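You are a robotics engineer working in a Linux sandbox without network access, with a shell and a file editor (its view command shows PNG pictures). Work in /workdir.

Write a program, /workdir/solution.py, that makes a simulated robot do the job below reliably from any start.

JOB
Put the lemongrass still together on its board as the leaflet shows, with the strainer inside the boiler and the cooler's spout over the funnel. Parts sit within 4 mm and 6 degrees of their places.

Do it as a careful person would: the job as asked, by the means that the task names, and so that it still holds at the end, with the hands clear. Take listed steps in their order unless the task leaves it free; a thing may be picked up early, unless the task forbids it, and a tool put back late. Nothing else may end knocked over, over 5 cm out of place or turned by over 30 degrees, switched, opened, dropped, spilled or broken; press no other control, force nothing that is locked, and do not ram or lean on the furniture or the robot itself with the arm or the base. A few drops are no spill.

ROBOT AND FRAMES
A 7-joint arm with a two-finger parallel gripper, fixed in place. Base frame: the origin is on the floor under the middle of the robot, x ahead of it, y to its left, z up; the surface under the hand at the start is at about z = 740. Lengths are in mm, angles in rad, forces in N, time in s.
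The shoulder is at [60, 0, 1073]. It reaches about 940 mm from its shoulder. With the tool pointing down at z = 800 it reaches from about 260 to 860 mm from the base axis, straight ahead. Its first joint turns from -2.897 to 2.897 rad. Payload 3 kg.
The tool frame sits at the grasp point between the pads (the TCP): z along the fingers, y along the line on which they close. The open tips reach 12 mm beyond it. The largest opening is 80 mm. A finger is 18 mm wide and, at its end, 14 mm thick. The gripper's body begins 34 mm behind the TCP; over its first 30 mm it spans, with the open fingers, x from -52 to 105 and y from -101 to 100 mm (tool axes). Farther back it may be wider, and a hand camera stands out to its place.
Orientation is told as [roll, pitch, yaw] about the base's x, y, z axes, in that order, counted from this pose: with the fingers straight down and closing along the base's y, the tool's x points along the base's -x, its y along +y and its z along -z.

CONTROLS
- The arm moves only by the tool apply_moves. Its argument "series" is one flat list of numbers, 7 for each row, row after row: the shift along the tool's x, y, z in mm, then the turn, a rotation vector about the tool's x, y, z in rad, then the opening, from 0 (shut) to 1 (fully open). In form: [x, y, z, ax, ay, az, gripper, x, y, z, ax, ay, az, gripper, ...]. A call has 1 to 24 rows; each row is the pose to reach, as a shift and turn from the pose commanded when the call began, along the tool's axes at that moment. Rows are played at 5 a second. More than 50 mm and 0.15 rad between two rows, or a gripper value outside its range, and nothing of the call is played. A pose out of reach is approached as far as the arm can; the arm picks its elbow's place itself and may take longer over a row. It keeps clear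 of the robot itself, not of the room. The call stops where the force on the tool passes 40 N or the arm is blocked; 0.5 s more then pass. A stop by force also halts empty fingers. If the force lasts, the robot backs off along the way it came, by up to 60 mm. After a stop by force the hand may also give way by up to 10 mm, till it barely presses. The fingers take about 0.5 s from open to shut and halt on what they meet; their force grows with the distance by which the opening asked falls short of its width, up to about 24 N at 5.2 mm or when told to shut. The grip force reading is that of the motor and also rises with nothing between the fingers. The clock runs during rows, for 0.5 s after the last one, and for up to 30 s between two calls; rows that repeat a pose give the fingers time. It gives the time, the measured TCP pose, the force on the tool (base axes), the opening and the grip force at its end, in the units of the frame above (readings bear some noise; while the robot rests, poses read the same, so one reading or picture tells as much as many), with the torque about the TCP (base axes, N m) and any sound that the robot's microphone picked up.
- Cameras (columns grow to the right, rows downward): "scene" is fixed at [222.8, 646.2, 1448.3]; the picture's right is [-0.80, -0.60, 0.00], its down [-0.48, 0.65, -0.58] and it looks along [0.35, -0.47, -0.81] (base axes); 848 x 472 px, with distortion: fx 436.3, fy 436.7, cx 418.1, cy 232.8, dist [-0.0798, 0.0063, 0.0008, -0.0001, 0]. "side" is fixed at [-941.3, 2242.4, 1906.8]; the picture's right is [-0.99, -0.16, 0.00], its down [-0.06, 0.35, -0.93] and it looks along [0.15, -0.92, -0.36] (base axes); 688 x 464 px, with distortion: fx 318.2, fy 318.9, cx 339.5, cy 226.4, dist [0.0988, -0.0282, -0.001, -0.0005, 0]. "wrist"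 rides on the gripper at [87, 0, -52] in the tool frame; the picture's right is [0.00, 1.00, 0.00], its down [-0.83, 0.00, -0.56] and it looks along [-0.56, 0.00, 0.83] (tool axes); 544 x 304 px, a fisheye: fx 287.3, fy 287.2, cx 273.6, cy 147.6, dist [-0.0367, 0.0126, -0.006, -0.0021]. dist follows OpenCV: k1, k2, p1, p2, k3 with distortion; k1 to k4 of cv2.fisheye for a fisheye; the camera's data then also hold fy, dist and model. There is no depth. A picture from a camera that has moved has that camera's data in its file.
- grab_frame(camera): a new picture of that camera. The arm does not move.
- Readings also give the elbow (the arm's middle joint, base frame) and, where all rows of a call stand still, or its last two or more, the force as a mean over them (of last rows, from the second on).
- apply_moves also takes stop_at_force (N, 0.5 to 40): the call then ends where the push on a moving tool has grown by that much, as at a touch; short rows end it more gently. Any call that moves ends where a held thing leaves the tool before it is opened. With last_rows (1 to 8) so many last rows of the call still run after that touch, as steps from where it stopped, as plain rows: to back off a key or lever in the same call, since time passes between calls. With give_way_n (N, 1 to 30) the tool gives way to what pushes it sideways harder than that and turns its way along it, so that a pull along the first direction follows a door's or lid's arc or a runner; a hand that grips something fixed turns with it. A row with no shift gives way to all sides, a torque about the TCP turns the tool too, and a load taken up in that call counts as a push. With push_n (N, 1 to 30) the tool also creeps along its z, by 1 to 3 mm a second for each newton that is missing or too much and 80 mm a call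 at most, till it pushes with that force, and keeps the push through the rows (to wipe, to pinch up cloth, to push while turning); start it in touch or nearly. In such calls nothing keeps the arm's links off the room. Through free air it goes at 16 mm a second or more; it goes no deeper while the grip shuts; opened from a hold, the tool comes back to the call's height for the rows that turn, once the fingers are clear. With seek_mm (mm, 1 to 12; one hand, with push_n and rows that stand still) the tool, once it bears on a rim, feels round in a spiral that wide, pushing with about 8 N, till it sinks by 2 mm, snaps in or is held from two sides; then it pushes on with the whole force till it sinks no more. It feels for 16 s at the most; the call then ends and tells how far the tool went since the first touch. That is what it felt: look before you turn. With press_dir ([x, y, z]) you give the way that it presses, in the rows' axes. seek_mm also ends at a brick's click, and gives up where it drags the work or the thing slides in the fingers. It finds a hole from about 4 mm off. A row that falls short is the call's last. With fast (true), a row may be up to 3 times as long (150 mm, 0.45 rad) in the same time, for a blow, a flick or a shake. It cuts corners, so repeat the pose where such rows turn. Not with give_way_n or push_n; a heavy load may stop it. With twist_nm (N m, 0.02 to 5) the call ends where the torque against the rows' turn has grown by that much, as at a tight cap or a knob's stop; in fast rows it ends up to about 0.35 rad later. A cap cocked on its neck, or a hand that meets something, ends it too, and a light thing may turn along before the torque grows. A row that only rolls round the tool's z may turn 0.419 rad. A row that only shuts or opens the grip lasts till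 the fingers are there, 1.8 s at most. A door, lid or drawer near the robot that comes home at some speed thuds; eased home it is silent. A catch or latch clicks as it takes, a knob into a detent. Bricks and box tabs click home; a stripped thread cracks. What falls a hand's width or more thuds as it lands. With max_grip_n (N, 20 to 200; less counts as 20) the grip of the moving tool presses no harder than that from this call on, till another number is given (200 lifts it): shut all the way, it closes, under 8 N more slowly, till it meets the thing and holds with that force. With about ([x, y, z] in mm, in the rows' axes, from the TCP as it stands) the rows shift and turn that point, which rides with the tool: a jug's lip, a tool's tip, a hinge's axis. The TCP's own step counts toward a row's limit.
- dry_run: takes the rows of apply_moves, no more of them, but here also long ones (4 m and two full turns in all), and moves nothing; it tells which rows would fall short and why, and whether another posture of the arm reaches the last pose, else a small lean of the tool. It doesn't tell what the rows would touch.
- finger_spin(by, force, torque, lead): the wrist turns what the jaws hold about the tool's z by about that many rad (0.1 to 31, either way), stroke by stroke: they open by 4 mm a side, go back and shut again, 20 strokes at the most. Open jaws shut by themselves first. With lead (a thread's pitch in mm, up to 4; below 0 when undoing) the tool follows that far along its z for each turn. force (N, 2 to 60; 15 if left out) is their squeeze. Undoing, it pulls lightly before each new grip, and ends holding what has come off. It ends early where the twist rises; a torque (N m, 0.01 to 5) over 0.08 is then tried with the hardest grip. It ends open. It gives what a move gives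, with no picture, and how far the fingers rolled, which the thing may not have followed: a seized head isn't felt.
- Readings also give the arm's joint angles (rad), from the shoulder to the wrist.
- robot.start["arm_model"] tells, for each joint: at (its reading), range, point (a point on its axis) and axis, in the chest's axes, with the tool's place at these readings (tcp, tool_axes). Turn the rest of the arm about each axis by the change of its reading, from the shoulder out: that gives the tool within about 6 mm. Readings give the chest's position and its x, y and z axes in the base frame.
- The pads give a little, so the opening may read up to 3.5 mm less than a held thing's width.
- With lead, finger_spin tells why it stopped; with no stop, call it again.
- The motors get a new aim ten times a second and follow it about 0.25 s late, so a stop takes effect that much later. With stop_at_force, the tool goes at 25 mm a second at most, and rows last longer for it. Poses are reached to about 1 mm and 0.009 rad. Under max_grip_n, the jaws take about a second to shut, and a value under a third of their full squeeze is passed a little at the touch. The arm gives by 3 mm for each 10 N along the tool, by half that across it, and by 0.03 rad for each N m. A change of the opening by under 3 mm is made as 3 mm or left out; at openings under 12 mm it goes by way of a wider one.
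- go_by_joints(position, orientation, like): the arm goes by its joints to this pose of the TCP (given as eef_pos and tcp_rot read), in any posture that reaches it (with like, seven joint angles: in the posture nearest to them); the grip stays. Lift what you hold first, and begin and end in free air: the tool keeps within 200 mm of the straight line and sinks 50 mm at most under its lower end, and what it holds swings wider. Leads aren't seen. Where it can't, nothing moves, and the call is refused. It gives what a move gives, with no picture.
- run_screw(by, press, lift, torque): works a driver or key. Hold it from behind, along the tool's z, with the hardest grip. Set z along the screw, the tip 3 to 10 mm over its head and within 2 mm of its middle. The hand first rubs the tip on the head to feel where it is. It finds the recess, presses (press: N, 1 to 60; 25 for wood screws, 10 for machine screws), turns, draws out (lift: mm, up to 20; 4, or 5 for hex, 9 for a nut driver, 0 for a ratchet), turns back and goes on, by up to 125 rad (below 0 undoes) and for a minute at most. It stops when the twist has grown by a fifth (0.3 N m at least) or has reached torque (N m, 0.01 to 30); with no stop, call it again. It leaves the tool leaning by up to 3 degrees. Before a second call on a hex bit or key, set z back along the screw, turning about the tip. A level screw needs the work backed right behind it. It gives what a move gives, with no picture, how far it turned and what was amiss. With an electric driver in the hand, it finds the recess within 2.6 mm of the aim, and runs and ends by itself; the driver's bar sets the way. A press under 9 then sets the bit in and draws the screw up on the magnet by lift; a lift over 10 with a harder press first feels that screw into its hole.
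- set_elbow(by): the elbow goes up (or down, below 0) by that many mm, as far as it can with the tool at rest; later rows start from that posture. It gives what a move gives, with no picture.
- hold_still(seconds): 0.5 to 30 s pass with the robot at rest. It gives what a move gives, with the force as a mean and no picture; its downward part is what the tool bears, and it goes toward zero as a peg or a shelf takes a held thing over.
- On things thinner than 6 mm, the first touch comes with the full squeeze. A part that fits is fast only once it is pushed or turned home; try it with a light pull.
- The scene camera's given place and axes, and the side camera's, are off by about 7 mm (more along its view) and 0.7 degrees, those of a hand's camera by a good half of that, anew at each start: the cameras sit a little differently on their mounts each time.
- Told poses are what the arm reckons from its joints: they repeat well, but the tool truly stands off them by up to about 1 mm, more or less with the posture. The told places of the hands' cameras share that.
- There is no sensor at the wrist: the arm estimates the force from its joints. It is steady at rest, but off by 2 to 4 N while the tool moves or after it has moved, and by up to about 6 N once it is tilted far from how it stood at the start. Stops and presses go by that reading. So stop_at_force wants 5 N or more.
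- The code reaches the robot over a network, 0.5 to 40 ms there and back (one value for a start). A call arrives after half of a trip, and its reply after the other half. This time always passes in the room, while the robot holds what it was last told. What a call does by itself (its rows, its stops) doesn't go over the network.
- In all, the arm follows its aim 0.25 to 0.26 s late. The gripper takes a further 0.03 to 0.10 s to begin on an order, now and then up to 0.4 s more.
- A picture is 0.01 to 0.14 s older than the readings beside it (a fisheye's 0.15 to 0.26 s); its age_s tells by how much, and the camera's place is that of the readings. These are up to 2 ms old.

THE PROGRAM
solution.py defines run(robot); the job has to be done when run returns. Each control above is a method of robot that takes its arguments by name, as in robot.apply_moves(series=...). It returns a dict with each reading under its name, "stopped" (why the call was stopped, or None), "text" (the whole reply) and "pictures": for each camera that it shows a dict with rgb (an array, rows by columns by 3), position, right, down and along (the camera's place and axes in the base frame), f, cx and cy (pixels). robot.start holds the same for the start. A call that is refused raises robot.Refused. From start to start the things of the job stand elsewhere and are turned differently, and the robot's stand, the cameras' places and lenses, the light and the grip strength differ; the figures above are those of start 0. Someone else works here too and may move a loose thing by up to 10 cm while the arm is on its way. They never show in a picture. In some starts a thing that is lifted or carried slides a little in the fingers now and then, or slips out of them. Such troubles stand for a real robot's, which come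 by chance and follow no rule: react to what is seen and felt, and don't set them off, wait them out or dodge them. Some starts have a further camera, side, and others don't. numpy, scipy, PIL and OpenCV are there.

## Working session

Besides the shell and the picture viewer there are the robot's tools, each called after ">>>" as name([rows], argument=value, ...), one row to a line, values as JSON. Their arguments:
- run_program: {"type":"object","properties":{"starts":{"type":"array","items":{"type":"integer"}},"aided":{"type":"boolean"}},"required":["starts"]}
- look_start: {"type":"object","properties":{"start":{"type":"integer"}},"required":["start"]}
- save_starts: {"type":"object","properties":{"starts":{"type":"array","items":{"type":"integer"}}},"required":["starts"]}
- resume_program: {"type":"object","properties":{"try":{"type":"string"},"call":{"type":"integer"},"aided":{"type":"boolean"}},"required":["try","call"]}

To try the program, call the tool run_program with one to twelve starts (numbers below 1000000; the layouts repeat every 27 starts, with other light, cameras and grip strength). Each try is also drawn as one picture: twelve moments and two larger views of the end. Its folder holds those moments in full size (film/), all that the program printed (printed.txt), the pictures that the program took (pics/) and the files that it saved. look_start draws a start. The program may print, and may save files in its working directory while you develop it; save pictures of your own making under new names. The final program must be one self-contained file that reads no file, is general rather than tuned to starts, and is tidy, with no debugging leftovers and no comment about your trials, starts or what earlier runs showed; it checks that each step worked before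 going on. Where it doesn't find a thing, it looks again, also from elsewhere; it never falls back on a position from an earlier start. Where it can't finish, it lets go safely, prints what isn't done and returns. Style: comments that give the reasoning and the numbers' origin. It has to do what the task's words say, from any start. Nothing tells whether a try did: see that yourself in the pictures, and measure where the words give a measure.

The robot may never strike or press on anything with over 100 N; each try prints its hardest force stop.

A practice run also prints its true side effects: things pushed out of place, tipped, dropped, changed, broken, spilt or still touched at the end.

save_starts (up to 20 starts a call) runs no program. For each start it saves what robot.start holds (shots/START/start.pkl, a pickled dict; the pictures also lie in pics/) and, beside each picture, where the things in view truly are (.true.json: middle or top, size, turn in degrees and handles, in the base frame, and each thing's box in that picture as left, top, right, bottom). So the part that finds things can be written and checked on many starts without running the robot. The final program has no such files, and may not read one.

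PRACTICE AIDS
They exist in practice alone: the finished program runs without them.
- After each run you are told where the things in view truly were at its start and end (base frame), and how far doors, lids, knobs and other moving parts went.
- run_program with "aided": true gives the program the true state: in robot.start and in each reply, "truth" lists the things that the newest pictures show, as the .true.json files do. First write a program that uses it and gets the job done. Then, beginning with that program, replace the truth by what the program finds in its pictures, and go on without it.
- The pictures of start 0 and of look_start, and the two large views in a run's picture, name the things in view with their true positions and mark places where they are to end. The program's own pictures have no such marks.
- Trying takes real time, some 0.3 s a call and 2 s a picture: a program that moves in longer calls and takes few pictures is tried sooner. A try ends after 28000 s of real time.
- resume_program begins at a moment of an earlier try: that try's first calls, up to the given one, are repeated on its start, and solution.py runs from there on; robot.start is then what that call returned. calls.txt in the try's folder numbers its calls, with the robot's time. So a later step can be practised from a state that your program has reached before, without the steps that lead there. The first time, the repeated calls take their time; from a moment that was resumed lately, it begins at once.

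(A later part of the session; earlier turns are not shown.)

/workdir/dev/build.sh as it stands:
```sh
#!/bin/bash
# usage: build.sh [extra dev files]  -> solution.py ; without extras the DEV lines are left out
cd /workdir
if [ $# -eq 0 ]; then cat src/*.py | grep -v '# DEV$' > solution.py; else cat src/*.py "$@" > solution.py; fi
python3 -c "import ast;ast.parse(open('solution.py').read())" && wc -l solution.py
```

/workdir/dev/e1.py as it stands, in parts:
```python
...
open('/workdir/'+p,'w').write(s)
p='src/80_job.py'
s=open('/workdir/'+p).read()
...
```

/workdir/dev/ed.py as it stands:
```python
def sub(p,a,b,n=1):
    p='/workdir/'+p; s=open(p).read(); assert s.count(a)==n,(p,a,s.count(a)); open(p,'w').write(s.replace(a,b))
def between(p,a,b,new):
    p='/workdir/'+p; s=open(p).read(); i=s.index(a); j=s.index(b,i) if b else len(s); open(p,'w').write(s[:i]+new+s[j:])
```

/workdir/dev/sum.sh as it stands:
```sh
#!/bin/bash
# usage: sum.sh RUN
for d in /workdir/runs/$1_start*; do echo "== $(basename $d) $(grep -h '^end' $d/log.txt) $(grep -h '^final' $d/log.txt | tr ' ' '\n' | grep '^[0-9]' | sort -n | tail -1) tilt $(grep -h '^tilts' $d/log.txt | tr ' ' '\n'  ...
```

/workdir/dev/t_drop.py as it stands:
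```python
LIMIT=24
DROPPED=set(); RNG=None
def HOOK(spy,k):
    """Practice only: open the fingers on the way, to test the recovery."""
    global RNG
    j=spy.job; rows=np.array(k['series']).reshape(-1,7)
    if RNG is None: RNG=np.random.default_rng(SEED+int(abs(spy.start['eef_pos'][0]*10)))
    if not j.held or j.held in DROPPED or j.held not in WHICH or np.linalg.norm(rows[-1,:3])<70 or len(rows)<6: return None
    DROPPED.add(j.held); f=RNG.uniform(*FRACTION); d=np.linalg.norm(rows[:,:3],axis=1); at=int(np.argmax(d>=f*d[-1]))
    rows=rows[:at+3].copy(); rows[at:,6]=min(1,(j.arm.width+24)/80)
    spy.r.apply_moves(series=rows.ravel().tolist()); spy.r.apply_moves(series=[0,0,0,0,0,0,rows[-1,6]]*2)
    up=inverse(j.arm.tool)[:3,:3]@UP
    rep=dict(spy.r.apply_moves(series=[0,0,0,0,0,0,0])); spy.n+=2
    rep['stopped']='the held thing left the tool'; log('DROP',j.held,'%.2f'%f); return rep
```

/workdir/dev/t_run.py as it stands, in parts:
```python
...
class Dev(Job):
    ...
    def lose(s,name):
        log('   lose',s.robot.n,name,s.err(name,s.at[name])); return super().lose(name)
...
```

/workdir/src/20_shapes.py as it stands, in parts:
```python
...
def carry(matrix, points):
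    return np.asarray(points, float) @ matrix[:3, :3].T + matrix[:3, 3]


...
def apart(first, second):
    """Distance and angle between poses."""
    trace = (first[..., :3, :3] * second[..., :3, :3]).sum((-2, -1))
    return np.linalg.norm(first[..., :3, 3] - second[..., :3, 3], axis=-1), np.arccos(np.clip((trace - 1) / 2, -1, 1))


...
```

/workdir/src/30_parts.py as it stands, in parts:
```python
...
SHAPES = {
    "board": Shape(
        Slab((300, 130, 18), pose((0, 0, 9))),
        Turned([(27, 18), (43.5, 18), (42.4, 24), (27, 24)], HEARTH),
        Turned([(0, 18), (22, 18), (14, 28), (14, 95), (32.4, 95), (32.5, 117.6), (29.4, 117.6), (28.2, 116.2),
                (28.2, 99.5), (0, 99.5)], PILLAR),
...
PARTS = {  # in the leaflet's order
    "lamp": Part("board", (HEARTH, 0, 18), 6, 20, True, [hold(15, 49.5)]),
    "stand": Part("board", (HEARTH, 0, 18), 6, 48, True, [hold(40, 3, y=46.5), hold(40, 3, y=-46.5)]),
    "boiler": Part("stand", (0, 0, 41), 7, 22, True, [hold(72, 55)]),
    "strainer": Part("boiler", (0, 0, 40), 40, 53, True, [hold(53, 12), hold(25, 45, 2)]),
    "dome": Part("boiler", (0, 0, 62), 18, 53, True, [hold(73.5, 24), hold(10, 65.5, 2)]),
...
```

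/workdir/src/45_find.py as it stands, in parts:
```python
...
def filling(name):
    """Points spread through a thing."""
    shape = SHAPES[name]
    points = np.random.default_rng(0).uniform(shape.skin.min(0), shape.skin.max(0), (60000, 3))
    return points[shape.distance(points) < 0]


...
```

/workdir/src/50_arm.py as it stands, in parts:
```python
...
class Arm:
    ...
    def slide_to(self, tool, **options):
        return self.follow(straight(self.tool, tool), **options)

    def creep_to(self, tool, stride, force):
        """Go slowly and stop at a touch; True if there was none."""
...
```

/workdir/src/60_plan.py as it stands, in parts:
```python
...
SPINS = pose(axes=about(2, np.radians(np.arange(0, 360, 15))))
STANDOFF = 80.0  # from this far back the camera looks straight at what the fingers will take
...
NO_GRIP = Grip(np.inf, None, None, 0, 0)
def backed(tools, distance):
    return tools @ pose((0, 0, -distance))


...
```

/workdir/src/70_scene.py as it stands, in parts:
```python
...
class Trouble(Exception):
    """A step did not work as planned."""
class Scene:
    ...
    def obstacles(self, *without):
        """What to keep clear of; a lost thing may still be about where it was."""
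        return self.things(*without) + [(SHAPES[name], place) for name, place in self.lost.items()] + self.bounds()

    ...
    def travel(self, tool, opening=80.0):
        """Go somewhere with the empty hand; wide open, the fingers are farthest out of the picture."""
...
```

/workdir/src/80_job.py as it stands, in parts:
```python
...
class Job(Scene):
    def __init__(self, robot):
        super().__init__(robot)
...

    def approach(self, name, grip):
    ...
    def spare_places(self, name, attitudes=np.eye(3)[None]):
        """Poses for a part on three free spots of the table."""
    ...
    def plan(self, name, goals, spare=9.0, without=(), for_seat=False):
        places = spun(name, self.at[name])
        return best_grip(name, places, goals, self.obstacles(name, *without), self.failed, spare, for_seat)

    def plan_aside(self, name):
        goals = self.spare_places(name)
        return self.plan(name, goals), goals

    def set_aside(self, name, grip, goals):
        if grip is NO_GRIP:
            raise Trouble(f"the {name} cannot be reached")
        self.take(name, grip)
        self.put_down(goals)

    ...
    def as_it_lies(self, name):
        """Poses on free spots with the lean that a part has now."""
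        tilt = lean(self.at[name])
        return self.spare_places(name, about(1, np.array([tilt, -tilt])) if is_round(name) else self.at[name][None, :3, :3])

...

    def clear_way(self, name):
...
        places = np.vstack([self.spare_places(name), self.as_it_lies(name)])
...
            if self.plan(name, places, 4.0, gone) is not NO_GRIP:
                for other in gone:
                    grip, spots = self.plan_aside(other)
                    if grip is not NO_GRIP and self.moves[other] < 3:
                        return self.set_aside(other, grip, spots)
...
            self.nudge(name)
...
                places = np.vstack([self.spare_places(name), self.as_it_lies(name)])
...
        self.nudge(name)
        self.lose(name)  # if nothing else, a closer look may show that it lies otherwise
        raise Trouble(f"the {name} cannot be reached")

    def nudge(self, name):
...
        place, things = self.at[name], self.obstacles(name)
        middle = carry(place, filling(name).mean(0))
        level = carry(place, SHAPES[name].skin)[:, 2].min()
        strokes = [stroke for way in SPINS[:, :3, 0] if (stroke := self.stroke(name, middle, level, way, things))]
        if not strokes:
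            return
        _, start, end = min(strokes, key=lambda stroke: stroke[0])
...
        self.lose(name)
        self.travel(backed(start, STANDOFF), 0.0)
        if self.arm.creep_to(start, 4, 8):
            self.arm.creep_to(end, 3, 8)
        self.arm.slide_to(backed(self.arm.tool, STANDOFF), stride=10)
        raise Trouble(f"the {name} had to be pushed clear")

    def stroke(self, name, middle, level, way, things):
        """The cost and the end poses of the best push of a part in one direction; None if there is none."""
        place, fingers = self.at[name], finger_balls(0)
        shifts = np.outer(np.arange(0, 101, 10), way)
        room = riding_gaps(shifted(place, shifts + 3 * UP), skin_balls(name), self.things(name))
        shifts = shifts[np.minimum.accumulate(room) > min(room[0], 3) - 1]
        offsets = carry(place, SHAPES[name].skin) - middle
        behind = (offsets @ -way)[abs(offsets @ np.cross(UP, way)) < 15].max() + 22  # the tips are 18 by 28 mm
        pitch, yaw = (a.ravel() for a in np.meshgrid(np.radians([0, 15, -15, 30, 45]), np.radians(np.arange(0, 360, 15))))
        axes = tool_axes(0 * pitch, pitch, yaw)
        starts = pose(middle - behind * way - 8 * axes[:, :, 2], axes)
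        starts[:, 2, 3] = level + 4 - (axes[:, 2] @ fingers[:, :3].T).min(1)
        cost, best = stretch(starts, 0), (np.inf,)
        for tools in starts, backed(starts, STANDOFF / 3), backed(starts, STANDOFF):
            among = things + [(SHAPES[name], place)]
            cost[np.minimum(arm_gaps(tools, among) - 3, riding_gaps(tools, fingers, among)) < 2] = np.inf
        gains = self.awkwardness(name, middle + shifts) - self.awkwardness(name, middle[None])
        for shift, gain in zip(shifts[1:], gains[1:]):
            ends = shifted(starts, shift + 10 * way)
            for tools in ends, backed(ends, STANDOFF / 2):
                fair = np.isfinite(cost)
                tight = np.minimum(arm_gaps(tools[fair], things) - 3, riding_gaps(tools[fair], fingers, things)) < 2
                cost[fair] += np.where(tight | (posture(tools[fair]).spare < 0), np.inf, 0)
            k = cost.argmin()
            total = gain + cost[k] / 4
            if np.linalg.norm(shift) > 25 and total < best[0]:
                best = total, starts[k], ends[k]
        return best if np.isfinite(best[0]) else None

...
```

```bash
cd /workdir/dev; grep -c "float16" ../src/45_find.py; cat > e6.py <<'EOF'
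from ed import *
p='src/80_job.py'
between(p,'    def clear_way(self, name):','    def stroke(','''    def clear_way(self, name):
        """Get at a part that cannot be taken: move its neighbours, push it clear, or take the still down far enough."""
        loose = sorted(set(PARTS) - self.done - {name}, key=lambda other: apart(self.at[other], self.at[name])[0])[:4]
        built = [other for other in reversed(PARTS) if other in self.done]
        places = np.vstack([self.spare_places(name), self.as_it_lies(name)])
        for gone in [[other] for other in loose] + [loose]:
            if self.plan(name, places, 4.0, gone) is not NO_GRIP:
                for other in gone:
                    grip, spots = self.plan_aside(other)
                    if grip is not NO_GRIP and self.moves[other] < 3:
                        return self.set_aside(other, grip, spots)
        if self.pushes[name] < 2:
            self.nudge(name)
        for count in range(1, len(built) + 1):
            if self.plan(name, places, 4.0, built[:count]) is not NO_GRIP:
                for other in built[:count]:
                    self.set_aside(other, *self.plan_aside(other))
                places = np.vstack([self.spare_places(name), self.as_it_lies(name)])
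                return self.set_aside(name, self.plan(name, places, 4.0), places)
        self.nudge(name)
        self.lose(name)  # if nothing else, a closer look may show that it lies otherwise
        raise Trouble(f"the {name} cannot be reached")

    def nudge(self, name):
        """Sweep a part towards open table with the shut fingers, if there is room; it then has to be sought."""
        place, things = self.at[name], self.obstacles(name)
        middle = carry(place, filling(name).mean(0))
        level = carry(place, SHAPES[name].skin)[:, 2].min()
        strokes = [stroke for way in SPINS[:, :3, 0] if (stroke := self.stroke(name, middle, level, way, things))]
        if not strokes:
            return
        _, start, end = min(strokes, key=lambda stroke: stroke[0])
        self.pushes[name] += 1
        self.lose(name)
        self.travel(backed(start, STANDOFF), 0.0)
        if self.arm.creep_to(start, 4, 8):
            self.arm.creep_to(end, 3, 8)
        self.arm.slide_to(backed(self.arm.tool, STANDOFF), stride=10)
        raise Trouble(f"the {name} had to be pushed clear")

''')
sub(p,'''        self.moves = collections.Counter()  # how often each part was taken
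        self.failed = []                    # tool poses at which something went wrong
        self.grip = self.origin = None      # how the held part was taken, and its pose then
        self.trail = []                     # the tool's poses on its way since
''','''        self.moves = collections.Counter()   # how often each part was taken
        self.pushes = collections.Counter()  # and how often it was pushed
        self.failed = []                     # tool poses at which something went wrong
        self.grip = self.origin = None       # how the held part was taken, and its pose then
        self.trail = []                      # the tool's poses on its way since
''')
EOF
python3 e6.py; echo 'SEED=2; FRACTION=(0.0,0.95); WHICH={"bottle","funnel","cooler","pipe","thermometer","strainer"}' > t_cfg.py
cd ..; dev/build.sh dev/t_run.py dev/t_drop.py dev/t_cfg.py
```

```text
2
2061 solution.py
```

>>> run_program(starts=[67,72,78,82], aided=true)

```text
start 67: the program ran to its end; ended at 3180 s after 1112 calls; force stops 0; side effects: none; picture: runs/034_start67/film.png
truly, at the start (base frame, mm): still board middle [559.0, 276.0, 799.0], turned -45.0 degrees; spirit lamp middle [507.0, 93.0, 758.0], turned -100.0 degrees; black pot stand middle [284.0, 344.0, 764.0], turned 97.0 degrees; copper boiler middle [443.0, 493.0, 780.0], turned -46.0 degrees; lemongrass strainer middle [228.0, 457.0, 771.0], turned 92.0 degrees; copper dome middle [348.0, 625.0, 781.0], turned 152.0 degrees; amber bottle middle [605.0, 79.0, 769.0], turned 23.0 degrees; small funnel middle [689.0, 301.0, 758.0], turned 148.0 degrees; copper cooler middle [683.0, -39.0, 791.0], turned -58.0 degrees; copper pipe middle [719.0, 24.0, 769.0], turned 136.0 degrees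; thermometer middle [763.0, 222.0, 756.0], turned 86.0 degrees
truly, at the end (base frame, mm): still board middle [559.0, 276.0, 799.0], turned -45.0 degrees; spirit lamp middle [500.0, 336.0, 776.0], turned -145.0 degrees; black pot stand middle [498.0, 337.0, 782.0], turned 112.0 degrees; copper boiler middle [499.0, 337.0, 839.0], turned -46.0 degrees; lemongrass strainer middle [498.0, 336.0, 870.0], turned 101.0 degrees; copper dome middle [500.0, 337.0, 902.0], turned 153.0 degrees; amber bottle middle [637.0, 197.0, 787.0], turned 53.0 degrees; small funnel middle [723.0, 201.0, 752.0], turned 76.0 degrees; copper cooler middle [683.0, -39.0, 791.0], turned -58.0 degrees; copper pipe middle [719.0, 24.0, 769.0], turned 136.0 degrees; thermometer middle [767.0, 231.0, 751.0], turned 92.0 degrees; drilled block middle [803.0, 95.0, 748.0], turned -45.0 degrees; leaflet middle [749.0, 480.0, 873.0], turned -46.0 degrees
6 18

start 72: the program ran to its end; ended at 1503 s after 684 calls; force stops 0; side effects: none; picture: runs/034_start72/film.png
truly, at the start (base frame, mm): still board middle [626.0, 397.0, 799.0], turned 133.0 degrees; spirit lamp middle [180.0, 596.0, 758.0], turned -70.0 degrees; black pot stand middle [303.0, 449.0, 764.0], turned -93.0 degrees; copper boiler middle [438.0, 327.0, 780.0], turned 89.0 degrees; lemongrass strainer middle [395.0, 544.0, 771.0], turned 166.0 degrees; copper dome middle [464.0, 719.0, 781.0], turned 103.0 degrees; amber bottle middle [579.0, 181.0, 769.0], turned 132.0 degrees; small funnel middle [531.0, 244.0, 758.0], turned -26.0 degrees; copper cooler middle [744.0, -60.0, 791.0], turned -164.0 degrees; copper pipe middle [830.0, -23.0, 769.0], turned 129.0 degrees; thermometer middle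 [655.0, 171.0, 756.0], turned 39.0 degrees
truly, at the end (base frame, mm): still board middle [626.0, 397.0, 799.0], turned 133.0 degrees; spirit lamp middle [684.0, 335.0, 776.0], turned -72.0 degrees; black pot stand middle [684.0, 335.0, 782.0], turned -154.0 degrees; copper boiler middle [684.0, 335.0, 839.0], turned 88.0 degrees; lemongrass strainer middle [684.0, 335.0, 870.0], turned 167.0 degrees; copper dome middle [684.0, 335.0, 902.0], turned 102.0 degrees; amber bottle middle [548.0, 478.0, 787.0], turned -46.0 degrees; small funnel middle [548.0, 478.0, 819.0], turned 134.0 degrees; copper cooler middle [582.0, 442.0, 891.0], turned 134.0 degrees; copper pipe middle [641.0, 380.0, 958.0], turned 134.0 degrees; thermometer middle [669.0, 350.0, 991.0], turned 85.0 degrees; leaflet middle [835.0, 501.0, 873.0], turned -37.0 degrees
10 6

start 78: the program ran to its end; ended at 1535 s after 695 calls; force stops 0; side effects: none; picture: runs/034_start78/film.png
truly, at the start (base frame, mm): still board middle [517.0, 308.0, 799.0], turned 152.0 degrees; spirit lamp middle [430.0, 593.0, 758.0], turned -66.0 degrees; black pot stand middle [241.0, 566.0, 764.0], turned 150.0 degrees; copper boiler middle [566.0, 535.0, 780.0], turned -147.0 degrees; lemongrass strainer middle [356.0, 667.0, 771.0], turned 142.0 degrees; copper dome middle [481.0, 712.0, 781.0], turned -88.0 degrees; amber bottle middle [663.0, 135.0, 769.0], turned -54.0 degrees; small funnel middle [646.0, 393.0, 758.0], turned -16.0 degrees; copper cooler middle [804.0, 27.0, 791.0], turned 37.0 degrees; copper pipe middle [770.0, 420.0, 769.0], turned -17.0 degrees; thermometer middle [751.0, 306.0, 756.0], turned -71.0 degrees
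truly, at the end (base frame, mm): still board middle [517.0, 308.0, 799.0], turned 152.0 degrees; spirit lamp middle [592.0, 268.0, 776.0], turned -49.0 degrees; black pot stand middle [591.0, 268.0, 782.0], turned 136.0 degrees; copper boiler middle [591.0, 268.0, 839.0], turned -146.0 degrees; lemongrass strainer middle [591.0, 268.0, 870.0], turned 139.0 degrees; copper dome middle [591.0, 269.0, 902.0], turned -88.0 degrees; amber bottle middle [419.0, 361.0, 787.0], turned -88.0 degrees; small funnel middle [419.0, 361.0, 819.0], turned 32.0 degrees; copper cooler middle [460.0, 338.0, 891.0], turned 152.0 degrees; copper pipe middle [535.0, 299.0, 958.0], turned 153.0 degrees; thermometer middle [571.0, 280.0, 991.0], turned -47.0 degrees
10 6

start 82: the program ran to its end; ended at 6989 s after 2551 calls; force stops 0; side effects: none; picture: runs/034_start82/film.png
truly, at the start (base frame, mm): still board middle [621.0, 244.0, 799.0], turned -121.0 degrees; spirit lamp middle [372.0, 233.0, 758.0], turned -63.0 degrees; black pot stand middle [302.0, 337.0, 764.0], turned 102.0 degrees; copper boiler middle [452.0, 416.0, 780.0], turned 21.0 degrees; lemongrass strainer middle [218.0, 566.0, 771.0], turned -130.0 degrees; copper dome middle [499.0, 642.0, 781.0], turned -93.0 degrees; amber bottle middle [723.0, 36.0, 769.0], turned 168.0 degrees; small funnel middle [901.0, 231.0, 758.0], turned -153.0 degrees; copper cooler middle [832.0, -111.0, 791.0], turned -55.0 degrees; copper pipe middle [889.0, 97.0, 773.0], turned -48.0 degrees; thermometer middle [771.0, 184.0, 756.0], turned 74.0 degrees
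truly, at the end (base frame, mm): still board middle [683.0, 240.0, 799.0], turned -122.0 degrees; black pot stand middle [726.0, 312.0, 782.0], turned 160.0 degrees; copper boiler middle [726.0, 313.0, 839.0], turned 20.0 degrees; copper dome middle [726.0, 312.0, 902.0], turned -95.0 degrees; amber bottle middle [624.0, 145.0, 787.0], turned -73.0 degrees; small funnel middle [624.0, 146.0, 819.0], turned -165.0 degrees; copper cooler middle [696.0, 136.0, 809.0], turned -107.0 degrees; copper pipe middle [889.0, 97.0, 773.0], turned -48.0 degrees; thermometer middle [771.0, 184.0, 756.0], turned 74.0 degrees; leaflet middle [804.0, 518.0, 873.0], turned -42.0 degrees
7 22
```

```bash
cd /workdir; ls -d runs/* | tail -4; dev/sum.sh 034 110 0
```

```text
runs/034_start67
runs/034_start72
runs/034_start78
runs/034_start82
== 034_start67 end 6 t 3180.3 cpu 760 MB 497 296.4 tilt 62 gain 1.20
== 034_start72 end 10 t 1502.5 cpu 214 MB 484 1.9 tilt 0 gain 1.23
== 034_start78 end 10 t 1535.2 cpu 216 MB 789 1.6 tilt 0 gain 1.17
== 034_start82 end 7 t 6989.3 cpu 1952 MB 1085 265.3 tilt 0 gain 1.08
```

```bash
cd /workdir && ls src dev && wc -l src/*.py && dev/build.sh && wc -l solution.py && grep -n -i "DEV\b\|truth\|open(\|pickle\|start [0-9]\|trial\|earlier run" solution.py | head -20
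```

```text
dev:
base.py
build.sh
c0.txt
c1.txt
cache_surveys.py
calib_sift.py
cam.py
colours.py
crops.py
e.py
e1.py
e2.py
e3.py
e4.py
e5.py
e6.py
ed.py
explore1.py
explore2.py
g60.txt
g80.txt
gain.pkl
gainP.pkl
h0.pkl
h1.pkl
hands.pkl
hard0.pkl
hard1.pkl
lay.pkl
layouts.pkl
layouts.py
lib.py
loc.pkl
locr0.pkl
locr1.pkl
m0.txt
m1.txt
measure.py
mk_layouts.py
mont.py
mosaic.py
mount0.pkl
mount1.pkl
side.py
slides.py
slips.py
src_v1
stats.py
story.sh
sum.sh
surveys.pkl
t_abs.py
t_aided.py
t_arm.py
t_az.py
t_bias.py
t_bias2.py
t_c.py
t_cal.py
t_cal2.py
t_cfg.py
t_drop.py
t_e.py
t_gain.py
t_gain2.py
t_gain3.py
t_gain4.py
t_h12.py
t_hand.py
t_hands.py
t_hands2.py
t_hole.py
t_leaf.py
t_like.py
t_loc.py
t_loc2.py
t_lp.py
t_mem.py
t_model.py
t_mount.py
t_moves.py
t_mv.py
t_notice.py
t_nudge.py
t_pipe.py
t_plan.py
t_pm.py
t_prop.py
t_reach.py
t_run.py
t_s41.py
t_s53.py
t_sup.py
t_surv.py
t_table.py
t_th.py
t_top.py
t_undo.py
t_ver.py
t_x.py
t_x2.py
t_yaw.py
t_yaw2.py
why.py

src:
10_head.py
20_shapes.py
30_parts.py
40_vision.py
45_find.py
50_arm.py
60_plan.py
70_scene.py
80_job.py
    19 src/10_head.py
   235 src/20_shapes.py
    95 src/30_parts.py
   254 src/40_vision.py
   232 src/45_find.py
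   202 src/50_arm.py
   167 src/60_plan.py
   304 src/70_scene.py
   447 src/80_job.py
  1955 total
1948 solution.py
1948 solution.py
```

```bash
cd /workdir && cat dev/story.sh; dev/story.sh 034_start67 survey 80 | cut -c1-200
```

```text
#!/bin/bash
# usage: story.sh RUN_start [from-regex] [lines]
sed -n "/${2:-survey}/,\$p" /workdir/runs/$1/log.txt | grep -v "^      \|   hand\|   locate\|examine.*\(True\|nan\)\|   rel\|   lower -\?[01]\.\|held thing left\|^survey" | sed 's/ t [0-9.]* cost/ cost/; s/TROUBLE/T/; s/ things are not where they were//; s/ ([-0-9. ]*)$//' | cut -c1-110 | head -${3:-70}
lamp call 42 cost 3.8 lean 0 pitch 0 width 50
stand call 63 cost 1.9 lean 0 pitch 0 width 3
   lose 68 stand err (-34.9 -81.3 -0.1) tilt 0/0
T 70 the stand could not be taken:
   seek 107 stand 0.47 err (-2.1 0.9 0.0) tilt 0/0
stand call 107 cost 1.8 lean 0 pitch 0 width 3
boiler call 128 cost 1.6 lean 0 pitch 0 width 55
strainer call 148 cost 2.5 lean 0 pitch 0 width 12
DROP strainer 0.41
   shed strainer
   seek 199 strainer 0.60 mid (369.3 358.3 765.8) true (370.0 358.0 766.0) tilt 83/83
   study 210 strainer 0.60 mid (369.1 358.6 765.8) true (370.0 358.0 766.0) tilt 83/83
strainer call 210 cost 9.2 lean 34 pitch 100 width 12
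   aside
   study 245 strainer 0.60 mid (150.1 532.3 765.9) true (151.0 532.0 765.0) tilt 84/83
strainer call 245 cost 6.4 lean 14 pitch 70 width 12
dome call 266 cost 1.1 lean 0 pitch 0 width 24
bottle call 290 cost 4.0 lean 20 pitch 20 width 19
DROP bottle 0.31
   shed bottle
   seek 340 bottle 0.61 err (-1.1 2.9 0.0) tilt 0/0
bottle call 340 cost 4.0 lean 20 pitch 20 width 19
funnel call 362 cost 1.9 lean 10 pitch 10 width 40
DROP funnel 0.88
   shed funnel
   seek 412 funnel 0.69 mid (722.2 203.1 753.0) true (723.0 201.0 752.0) tilt 61/62
   study 423 funnel 0.67 mid (722.2 202.8 753.0) true (723.0 201.0 752.0) tilt 61/62
   nudge funnel mid (722.2 202.8 753.0) true (723.0 201.0 752.0) tilt 61/62
   nudge funnel mid (722.2 202.8 753.0) true (723.0 201.0 752.0) tilt 61/62
   lose 423 funnel mid (722.2 202.8 753.0) true (723.0 201.0 752.0) tilt 61/62
T 423 the funnel cannot be reached
   seek 465 funnel 0.69 mid (722.2 203.0 753.0) true (723.0 201.0 752.0) tilt 61/62
   study 476 funnel 0.69 mid (722.1 202.9 753.0) true (723.0 201.0 752.0) tilt 61/62
   nudge funnel mid (722.1 202.9 753.0) true (723.0 201.0 752.0) tilt 61/62
   nudge funnel mid (722.1 202.9 753.0) true (723.0 201.0 752.0) tilt 61/62
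   lose 476 funnel mid (722.1 202.9 753.0) true (723.0 201.0 752.0) tilt 61/62
T 476 the funnel cannot be reached
   seek 514 funnel 0.69 mid (722.1 203.1 753.0) true (723.0 201.0 752.0) tilt 61/62
   study 525 funnel 0.67 mid (722.1 203.0 753.0) true (723.0 201.0 752.0) tilt 61/62
   nudge funnel mid (722.1 203.0 753.0) true (723.0 201.0 752.0) tilt 61/62
   nudge funnel mid (722.1 203.0 753.0) true (723.0 201.0 752.0) tilt 61/62
   lose 525 funnel mid (722.1 203.0 753.0) true (723.0 201.0 752.0) tilt 61/62
T 525 the funnel cannot be reached
   seek 561 funnel 0.69 mid (722.2 203.2 752.8) true (723.0 201.0 752.0) tilt 61/62
   study 572 funnel 0.67 mid (722.2 203.1 752.8) true (723.0 201.0 752.0) tilt 61/62
   nudge funnel mid (722.2 203.1 752.8) true (723.0 201.0 752.0) tilt 61/62
   nudge funnel mid (722.2 203.1 752.8) true (723.0 201.0 752.0) tilt 61/62
   lose 572 funnel mid (722.2 203.1 752.8) true (723.0 201.0 752.0) tilt 61/62
T 572 the funnel cannot be reached
   seek 614 funnel 0.66 mid (722.2 203.1 753.0) true (723.0 201.0 752.0) tilt 61/62
   study 625 funnel 0.69 mid (722.4 202.9 753.1) true (723.0 201.0 752.0) tilt 62/62
   nudge funnel mid (722.4 202.9 753.1) true (723.0 201.0 752.0) tilt 62/62
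   nudge funnel mid (722.4 202.9 753.1) true (723.0 201.0 752.0) tilt 62/62
   lose 625 funnel mid (722.4 202.9 753.1) true (723.0 201.0 752.0) tilt 62/62
T 625 the funnel cannot be reached
   seek 663 funnel 0.67 mid (722.0 203.0 752.9) true (723.0 201.0 752.0) tilt 61/62
   study 674 funnel 0.65 mid (722.4 203.2 753.0) true (723.0 201.0 752.0) tilt 62/62
   nudge funnel mid (722.4 203.2 753.0) true (723.0 201.0 752.0) tilt 62/62
   nudge funnel mid (722.4 203.2 753.0) true (723.0 201.0 752.0) tilt 62/62
   lose 674 funnel mid (722.4 203.2 753.0) true (723.0 201.0 752.0) tilt 62/62
T 674 the funnel cannot be reached
   seek 710 funnel 0.65 mid (722.2 203.1 753.0) true (723.0 201.0 752.0) tilt 61/62
   study 721 funnel 0.69 mid (722.1 203.0 752.9) true (723.0 201.0 752.0) tilt 61/62
   nudge funnel mid (722.1 203.0 752.9) true (723.0 201.0 752.0) tilt 61/62
   nudge funnel mid (722.1 203.0 752.9) true (723.0 201.0 752.0) tilt 61/62
   lose 721 funnel mid (722.1 203.0 752.9) true (723.0 201.0 752.0) tilt 61/62
T 721 the funnel cannot be reached
   seek 763 funnel 0.67 mid (722.3 203.2 752.9) true (723.0 201.0 752.0) tilt 61/62
   study 774 funnel 0.65 mid (722.4 203.1 752.9) true (723.0 201.0 752.0) tilt 62/62
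   nudge funnel mid (722.4 203.1 752.9) true (723.0 201.0 752.0) tilt 62/62
   nudge funnel mid (722.4 203.1 752.9) true (723.0 201.0 752.0) tilt 62/62
   lose 774 funnel mid (722.4 203.1 752.9) true (723.0 201.0 752.0) tilt 62/62
T 774 the funnel cannot be reached
   seek 812 funnel 0.66 mid (722.4 203.1 753.0) true (723.0 201.0 752.0) tilt 62/62
   study 823 funnel 0.66 mid (722.2 203.1 753.0) true (723.0 201.0 752.0) tilt 62/62
   nudge funnel mid (722.2 203.1 753.0) true (723.0 201.0 752.0) tilt 62/62
   nudge funnel mid (722.2 203.1 753.0) true (723.0 201.0 752.0) tilt 62/62
   lose 823 funnel mid (722.2 203.1 753.0) true (723.0 201.0 752.0) tilt 62/62
T 823 the funnel cannot be reached
   seek 859 funnel 0.65 mid (722.3 203.1 753.0) true (723.0 201.0 752.0) tilt 62/62
```

>>> run_program(starts=[100,101])

```text
start 100: the program ran to its end; ended at 905 s after 462 calls; force stops 0; side effects: none; picture: runs/035_start100/film.png
truly, at the start (base frame, mm): still board middle [558.0, 323.0, 799.0], turned -50.0 degrees; spirit lamp middle [292.0, 391.0, 758.0], turned -96.0 degrees; black pot stand middle [245.0, 508.0, 764.0], turned 37.0 degrees; copper boiler middle [393.0, 609.0, 780.0], turned 22.0 degrees; lemongrass strainer middle [174.0, 701.0, 771.0], turned -62.0 degrees; copper dome middle [323.0, 795.0, 781.0], turned -72.0 degrees; amber bottle middle [735.0, 423.0, 769.0], turned 8.0 degrees; small funnel middle [595.0, 483.0, 758.0], turned -140.0 degrees; copper cooler middle [426.0, 191.0, 791.0], turned -106.0 degrees; copper pipe middle [742.0, 29.0, 769.0], turned 91.0 degrees; thermometer middle [770.0, 366.0, 756.0], turned -42.0 degrees
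truly, at the end (base frame, mm): still board middle [558.0, 323.0, 799.0], turned -50.0 degrees; black pot stand middle [504.0, 388.0, 782.0], turned 32.0 degrees; copper boiler middle [503.0, 389.0, 839.0], turned 17.0 degrees; copper dome middle [503.0, 389.0, 902.0], turned -53.0 degrees; amber bottle middle [630.0, 237.0, 787.0], turned 33.0 degrees; small funnel middle [631.0, 237.0, 819.0], turned 94.0 degrees; copper cooler middle [599.0, 273.0, 891.0], turned -49.0 degrees; copper pipe middle [543.0, 340.0, 958.0], turned -51.0 degrees; thermometer middle [517.0, 372.0, 991.0], turned -48.0 degrees
Looking again: the arm stopped short (stopped in row 9: the held thing left the tool; the commanded pose is now the measured one).
Looking again: the strainer could not be taken: things are not where they were.
Looking again: the thermometer did not stay where it was put.
The still is put together.

start 101: the program ran to its end; ended at 689 s after 346 calls; force stops 0; side effects: none; picture: runs/035_start101/film.png
truly, at the start (base frame, mm): still board middle [341.0, 431.0, 799.0], turned -51.0 degrees; spirit lamp middle [339.0, 774.0, 758.0], turned 67.0 degrees; black pot stand middle [9.0, 590.0, 764.0], turned 33.0 degrees; copper boiler middle [195.0, 645.0, 780.0], turned 21.0 degrees; lemongrass strainer middle [62.0, 747.0, 771.0], turned 81.0 degrees; copper dome middle [188.0, 838.0, 781.0], turned 37.0 degrees; amber bottle middle [202.0, 383.0, 769.0], turned -163.0 degrees; small funnel middle [343.0, 225.0, 758.0], turned 32.0 degrees; copper cooler middle [477.0, 178.0, 791.0], turned 174.0 degrees; copper pipe middle [499.0, 477.0, 769.0], turned -11.0 degrees; thermometer middle [700.0, 344.0, 756.0], turned -87.0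 degrees; drilled block middle [626.0, 272.0, 748.0], turned -45.0 degrees
truly, at the end (base frame, mm): still board middle [368.0, 383.0, 799.0], turned -53.0 degrees; spirit lamp middle [316.0, 451.0, 776.0], turned 44.0 degrees; black pot stand middle [317.0, 452.0, 782.0], turned 41.0 degrees; copper boiler middle [317.0, 451.0, 839.0], turned 28.0 degrees; lemongrass strainer middle [317.0, 451.0, 870.0], turned 84.0 degrees; copper dome middle [318.0, 452.0, 902.0], turned -1.0 degrees; amber bottle middle [436.0, 295.0, 787.0], turned 15.0 degrees; small funnel middle [437.0, 294.0, 819.0], turned -64.0 degrees; copper cooler middle [406.0, 332.0, 891.0], turned -53.0 degrees; copper pipe middle [354.0, 401.0, 958.0], turned -54.0 degrees; thermometer middle [329.0, 435.0, 991.0], turned -80.0 degrees
Looking again: the lamp's seat is not where it was.
The still is put together.
```

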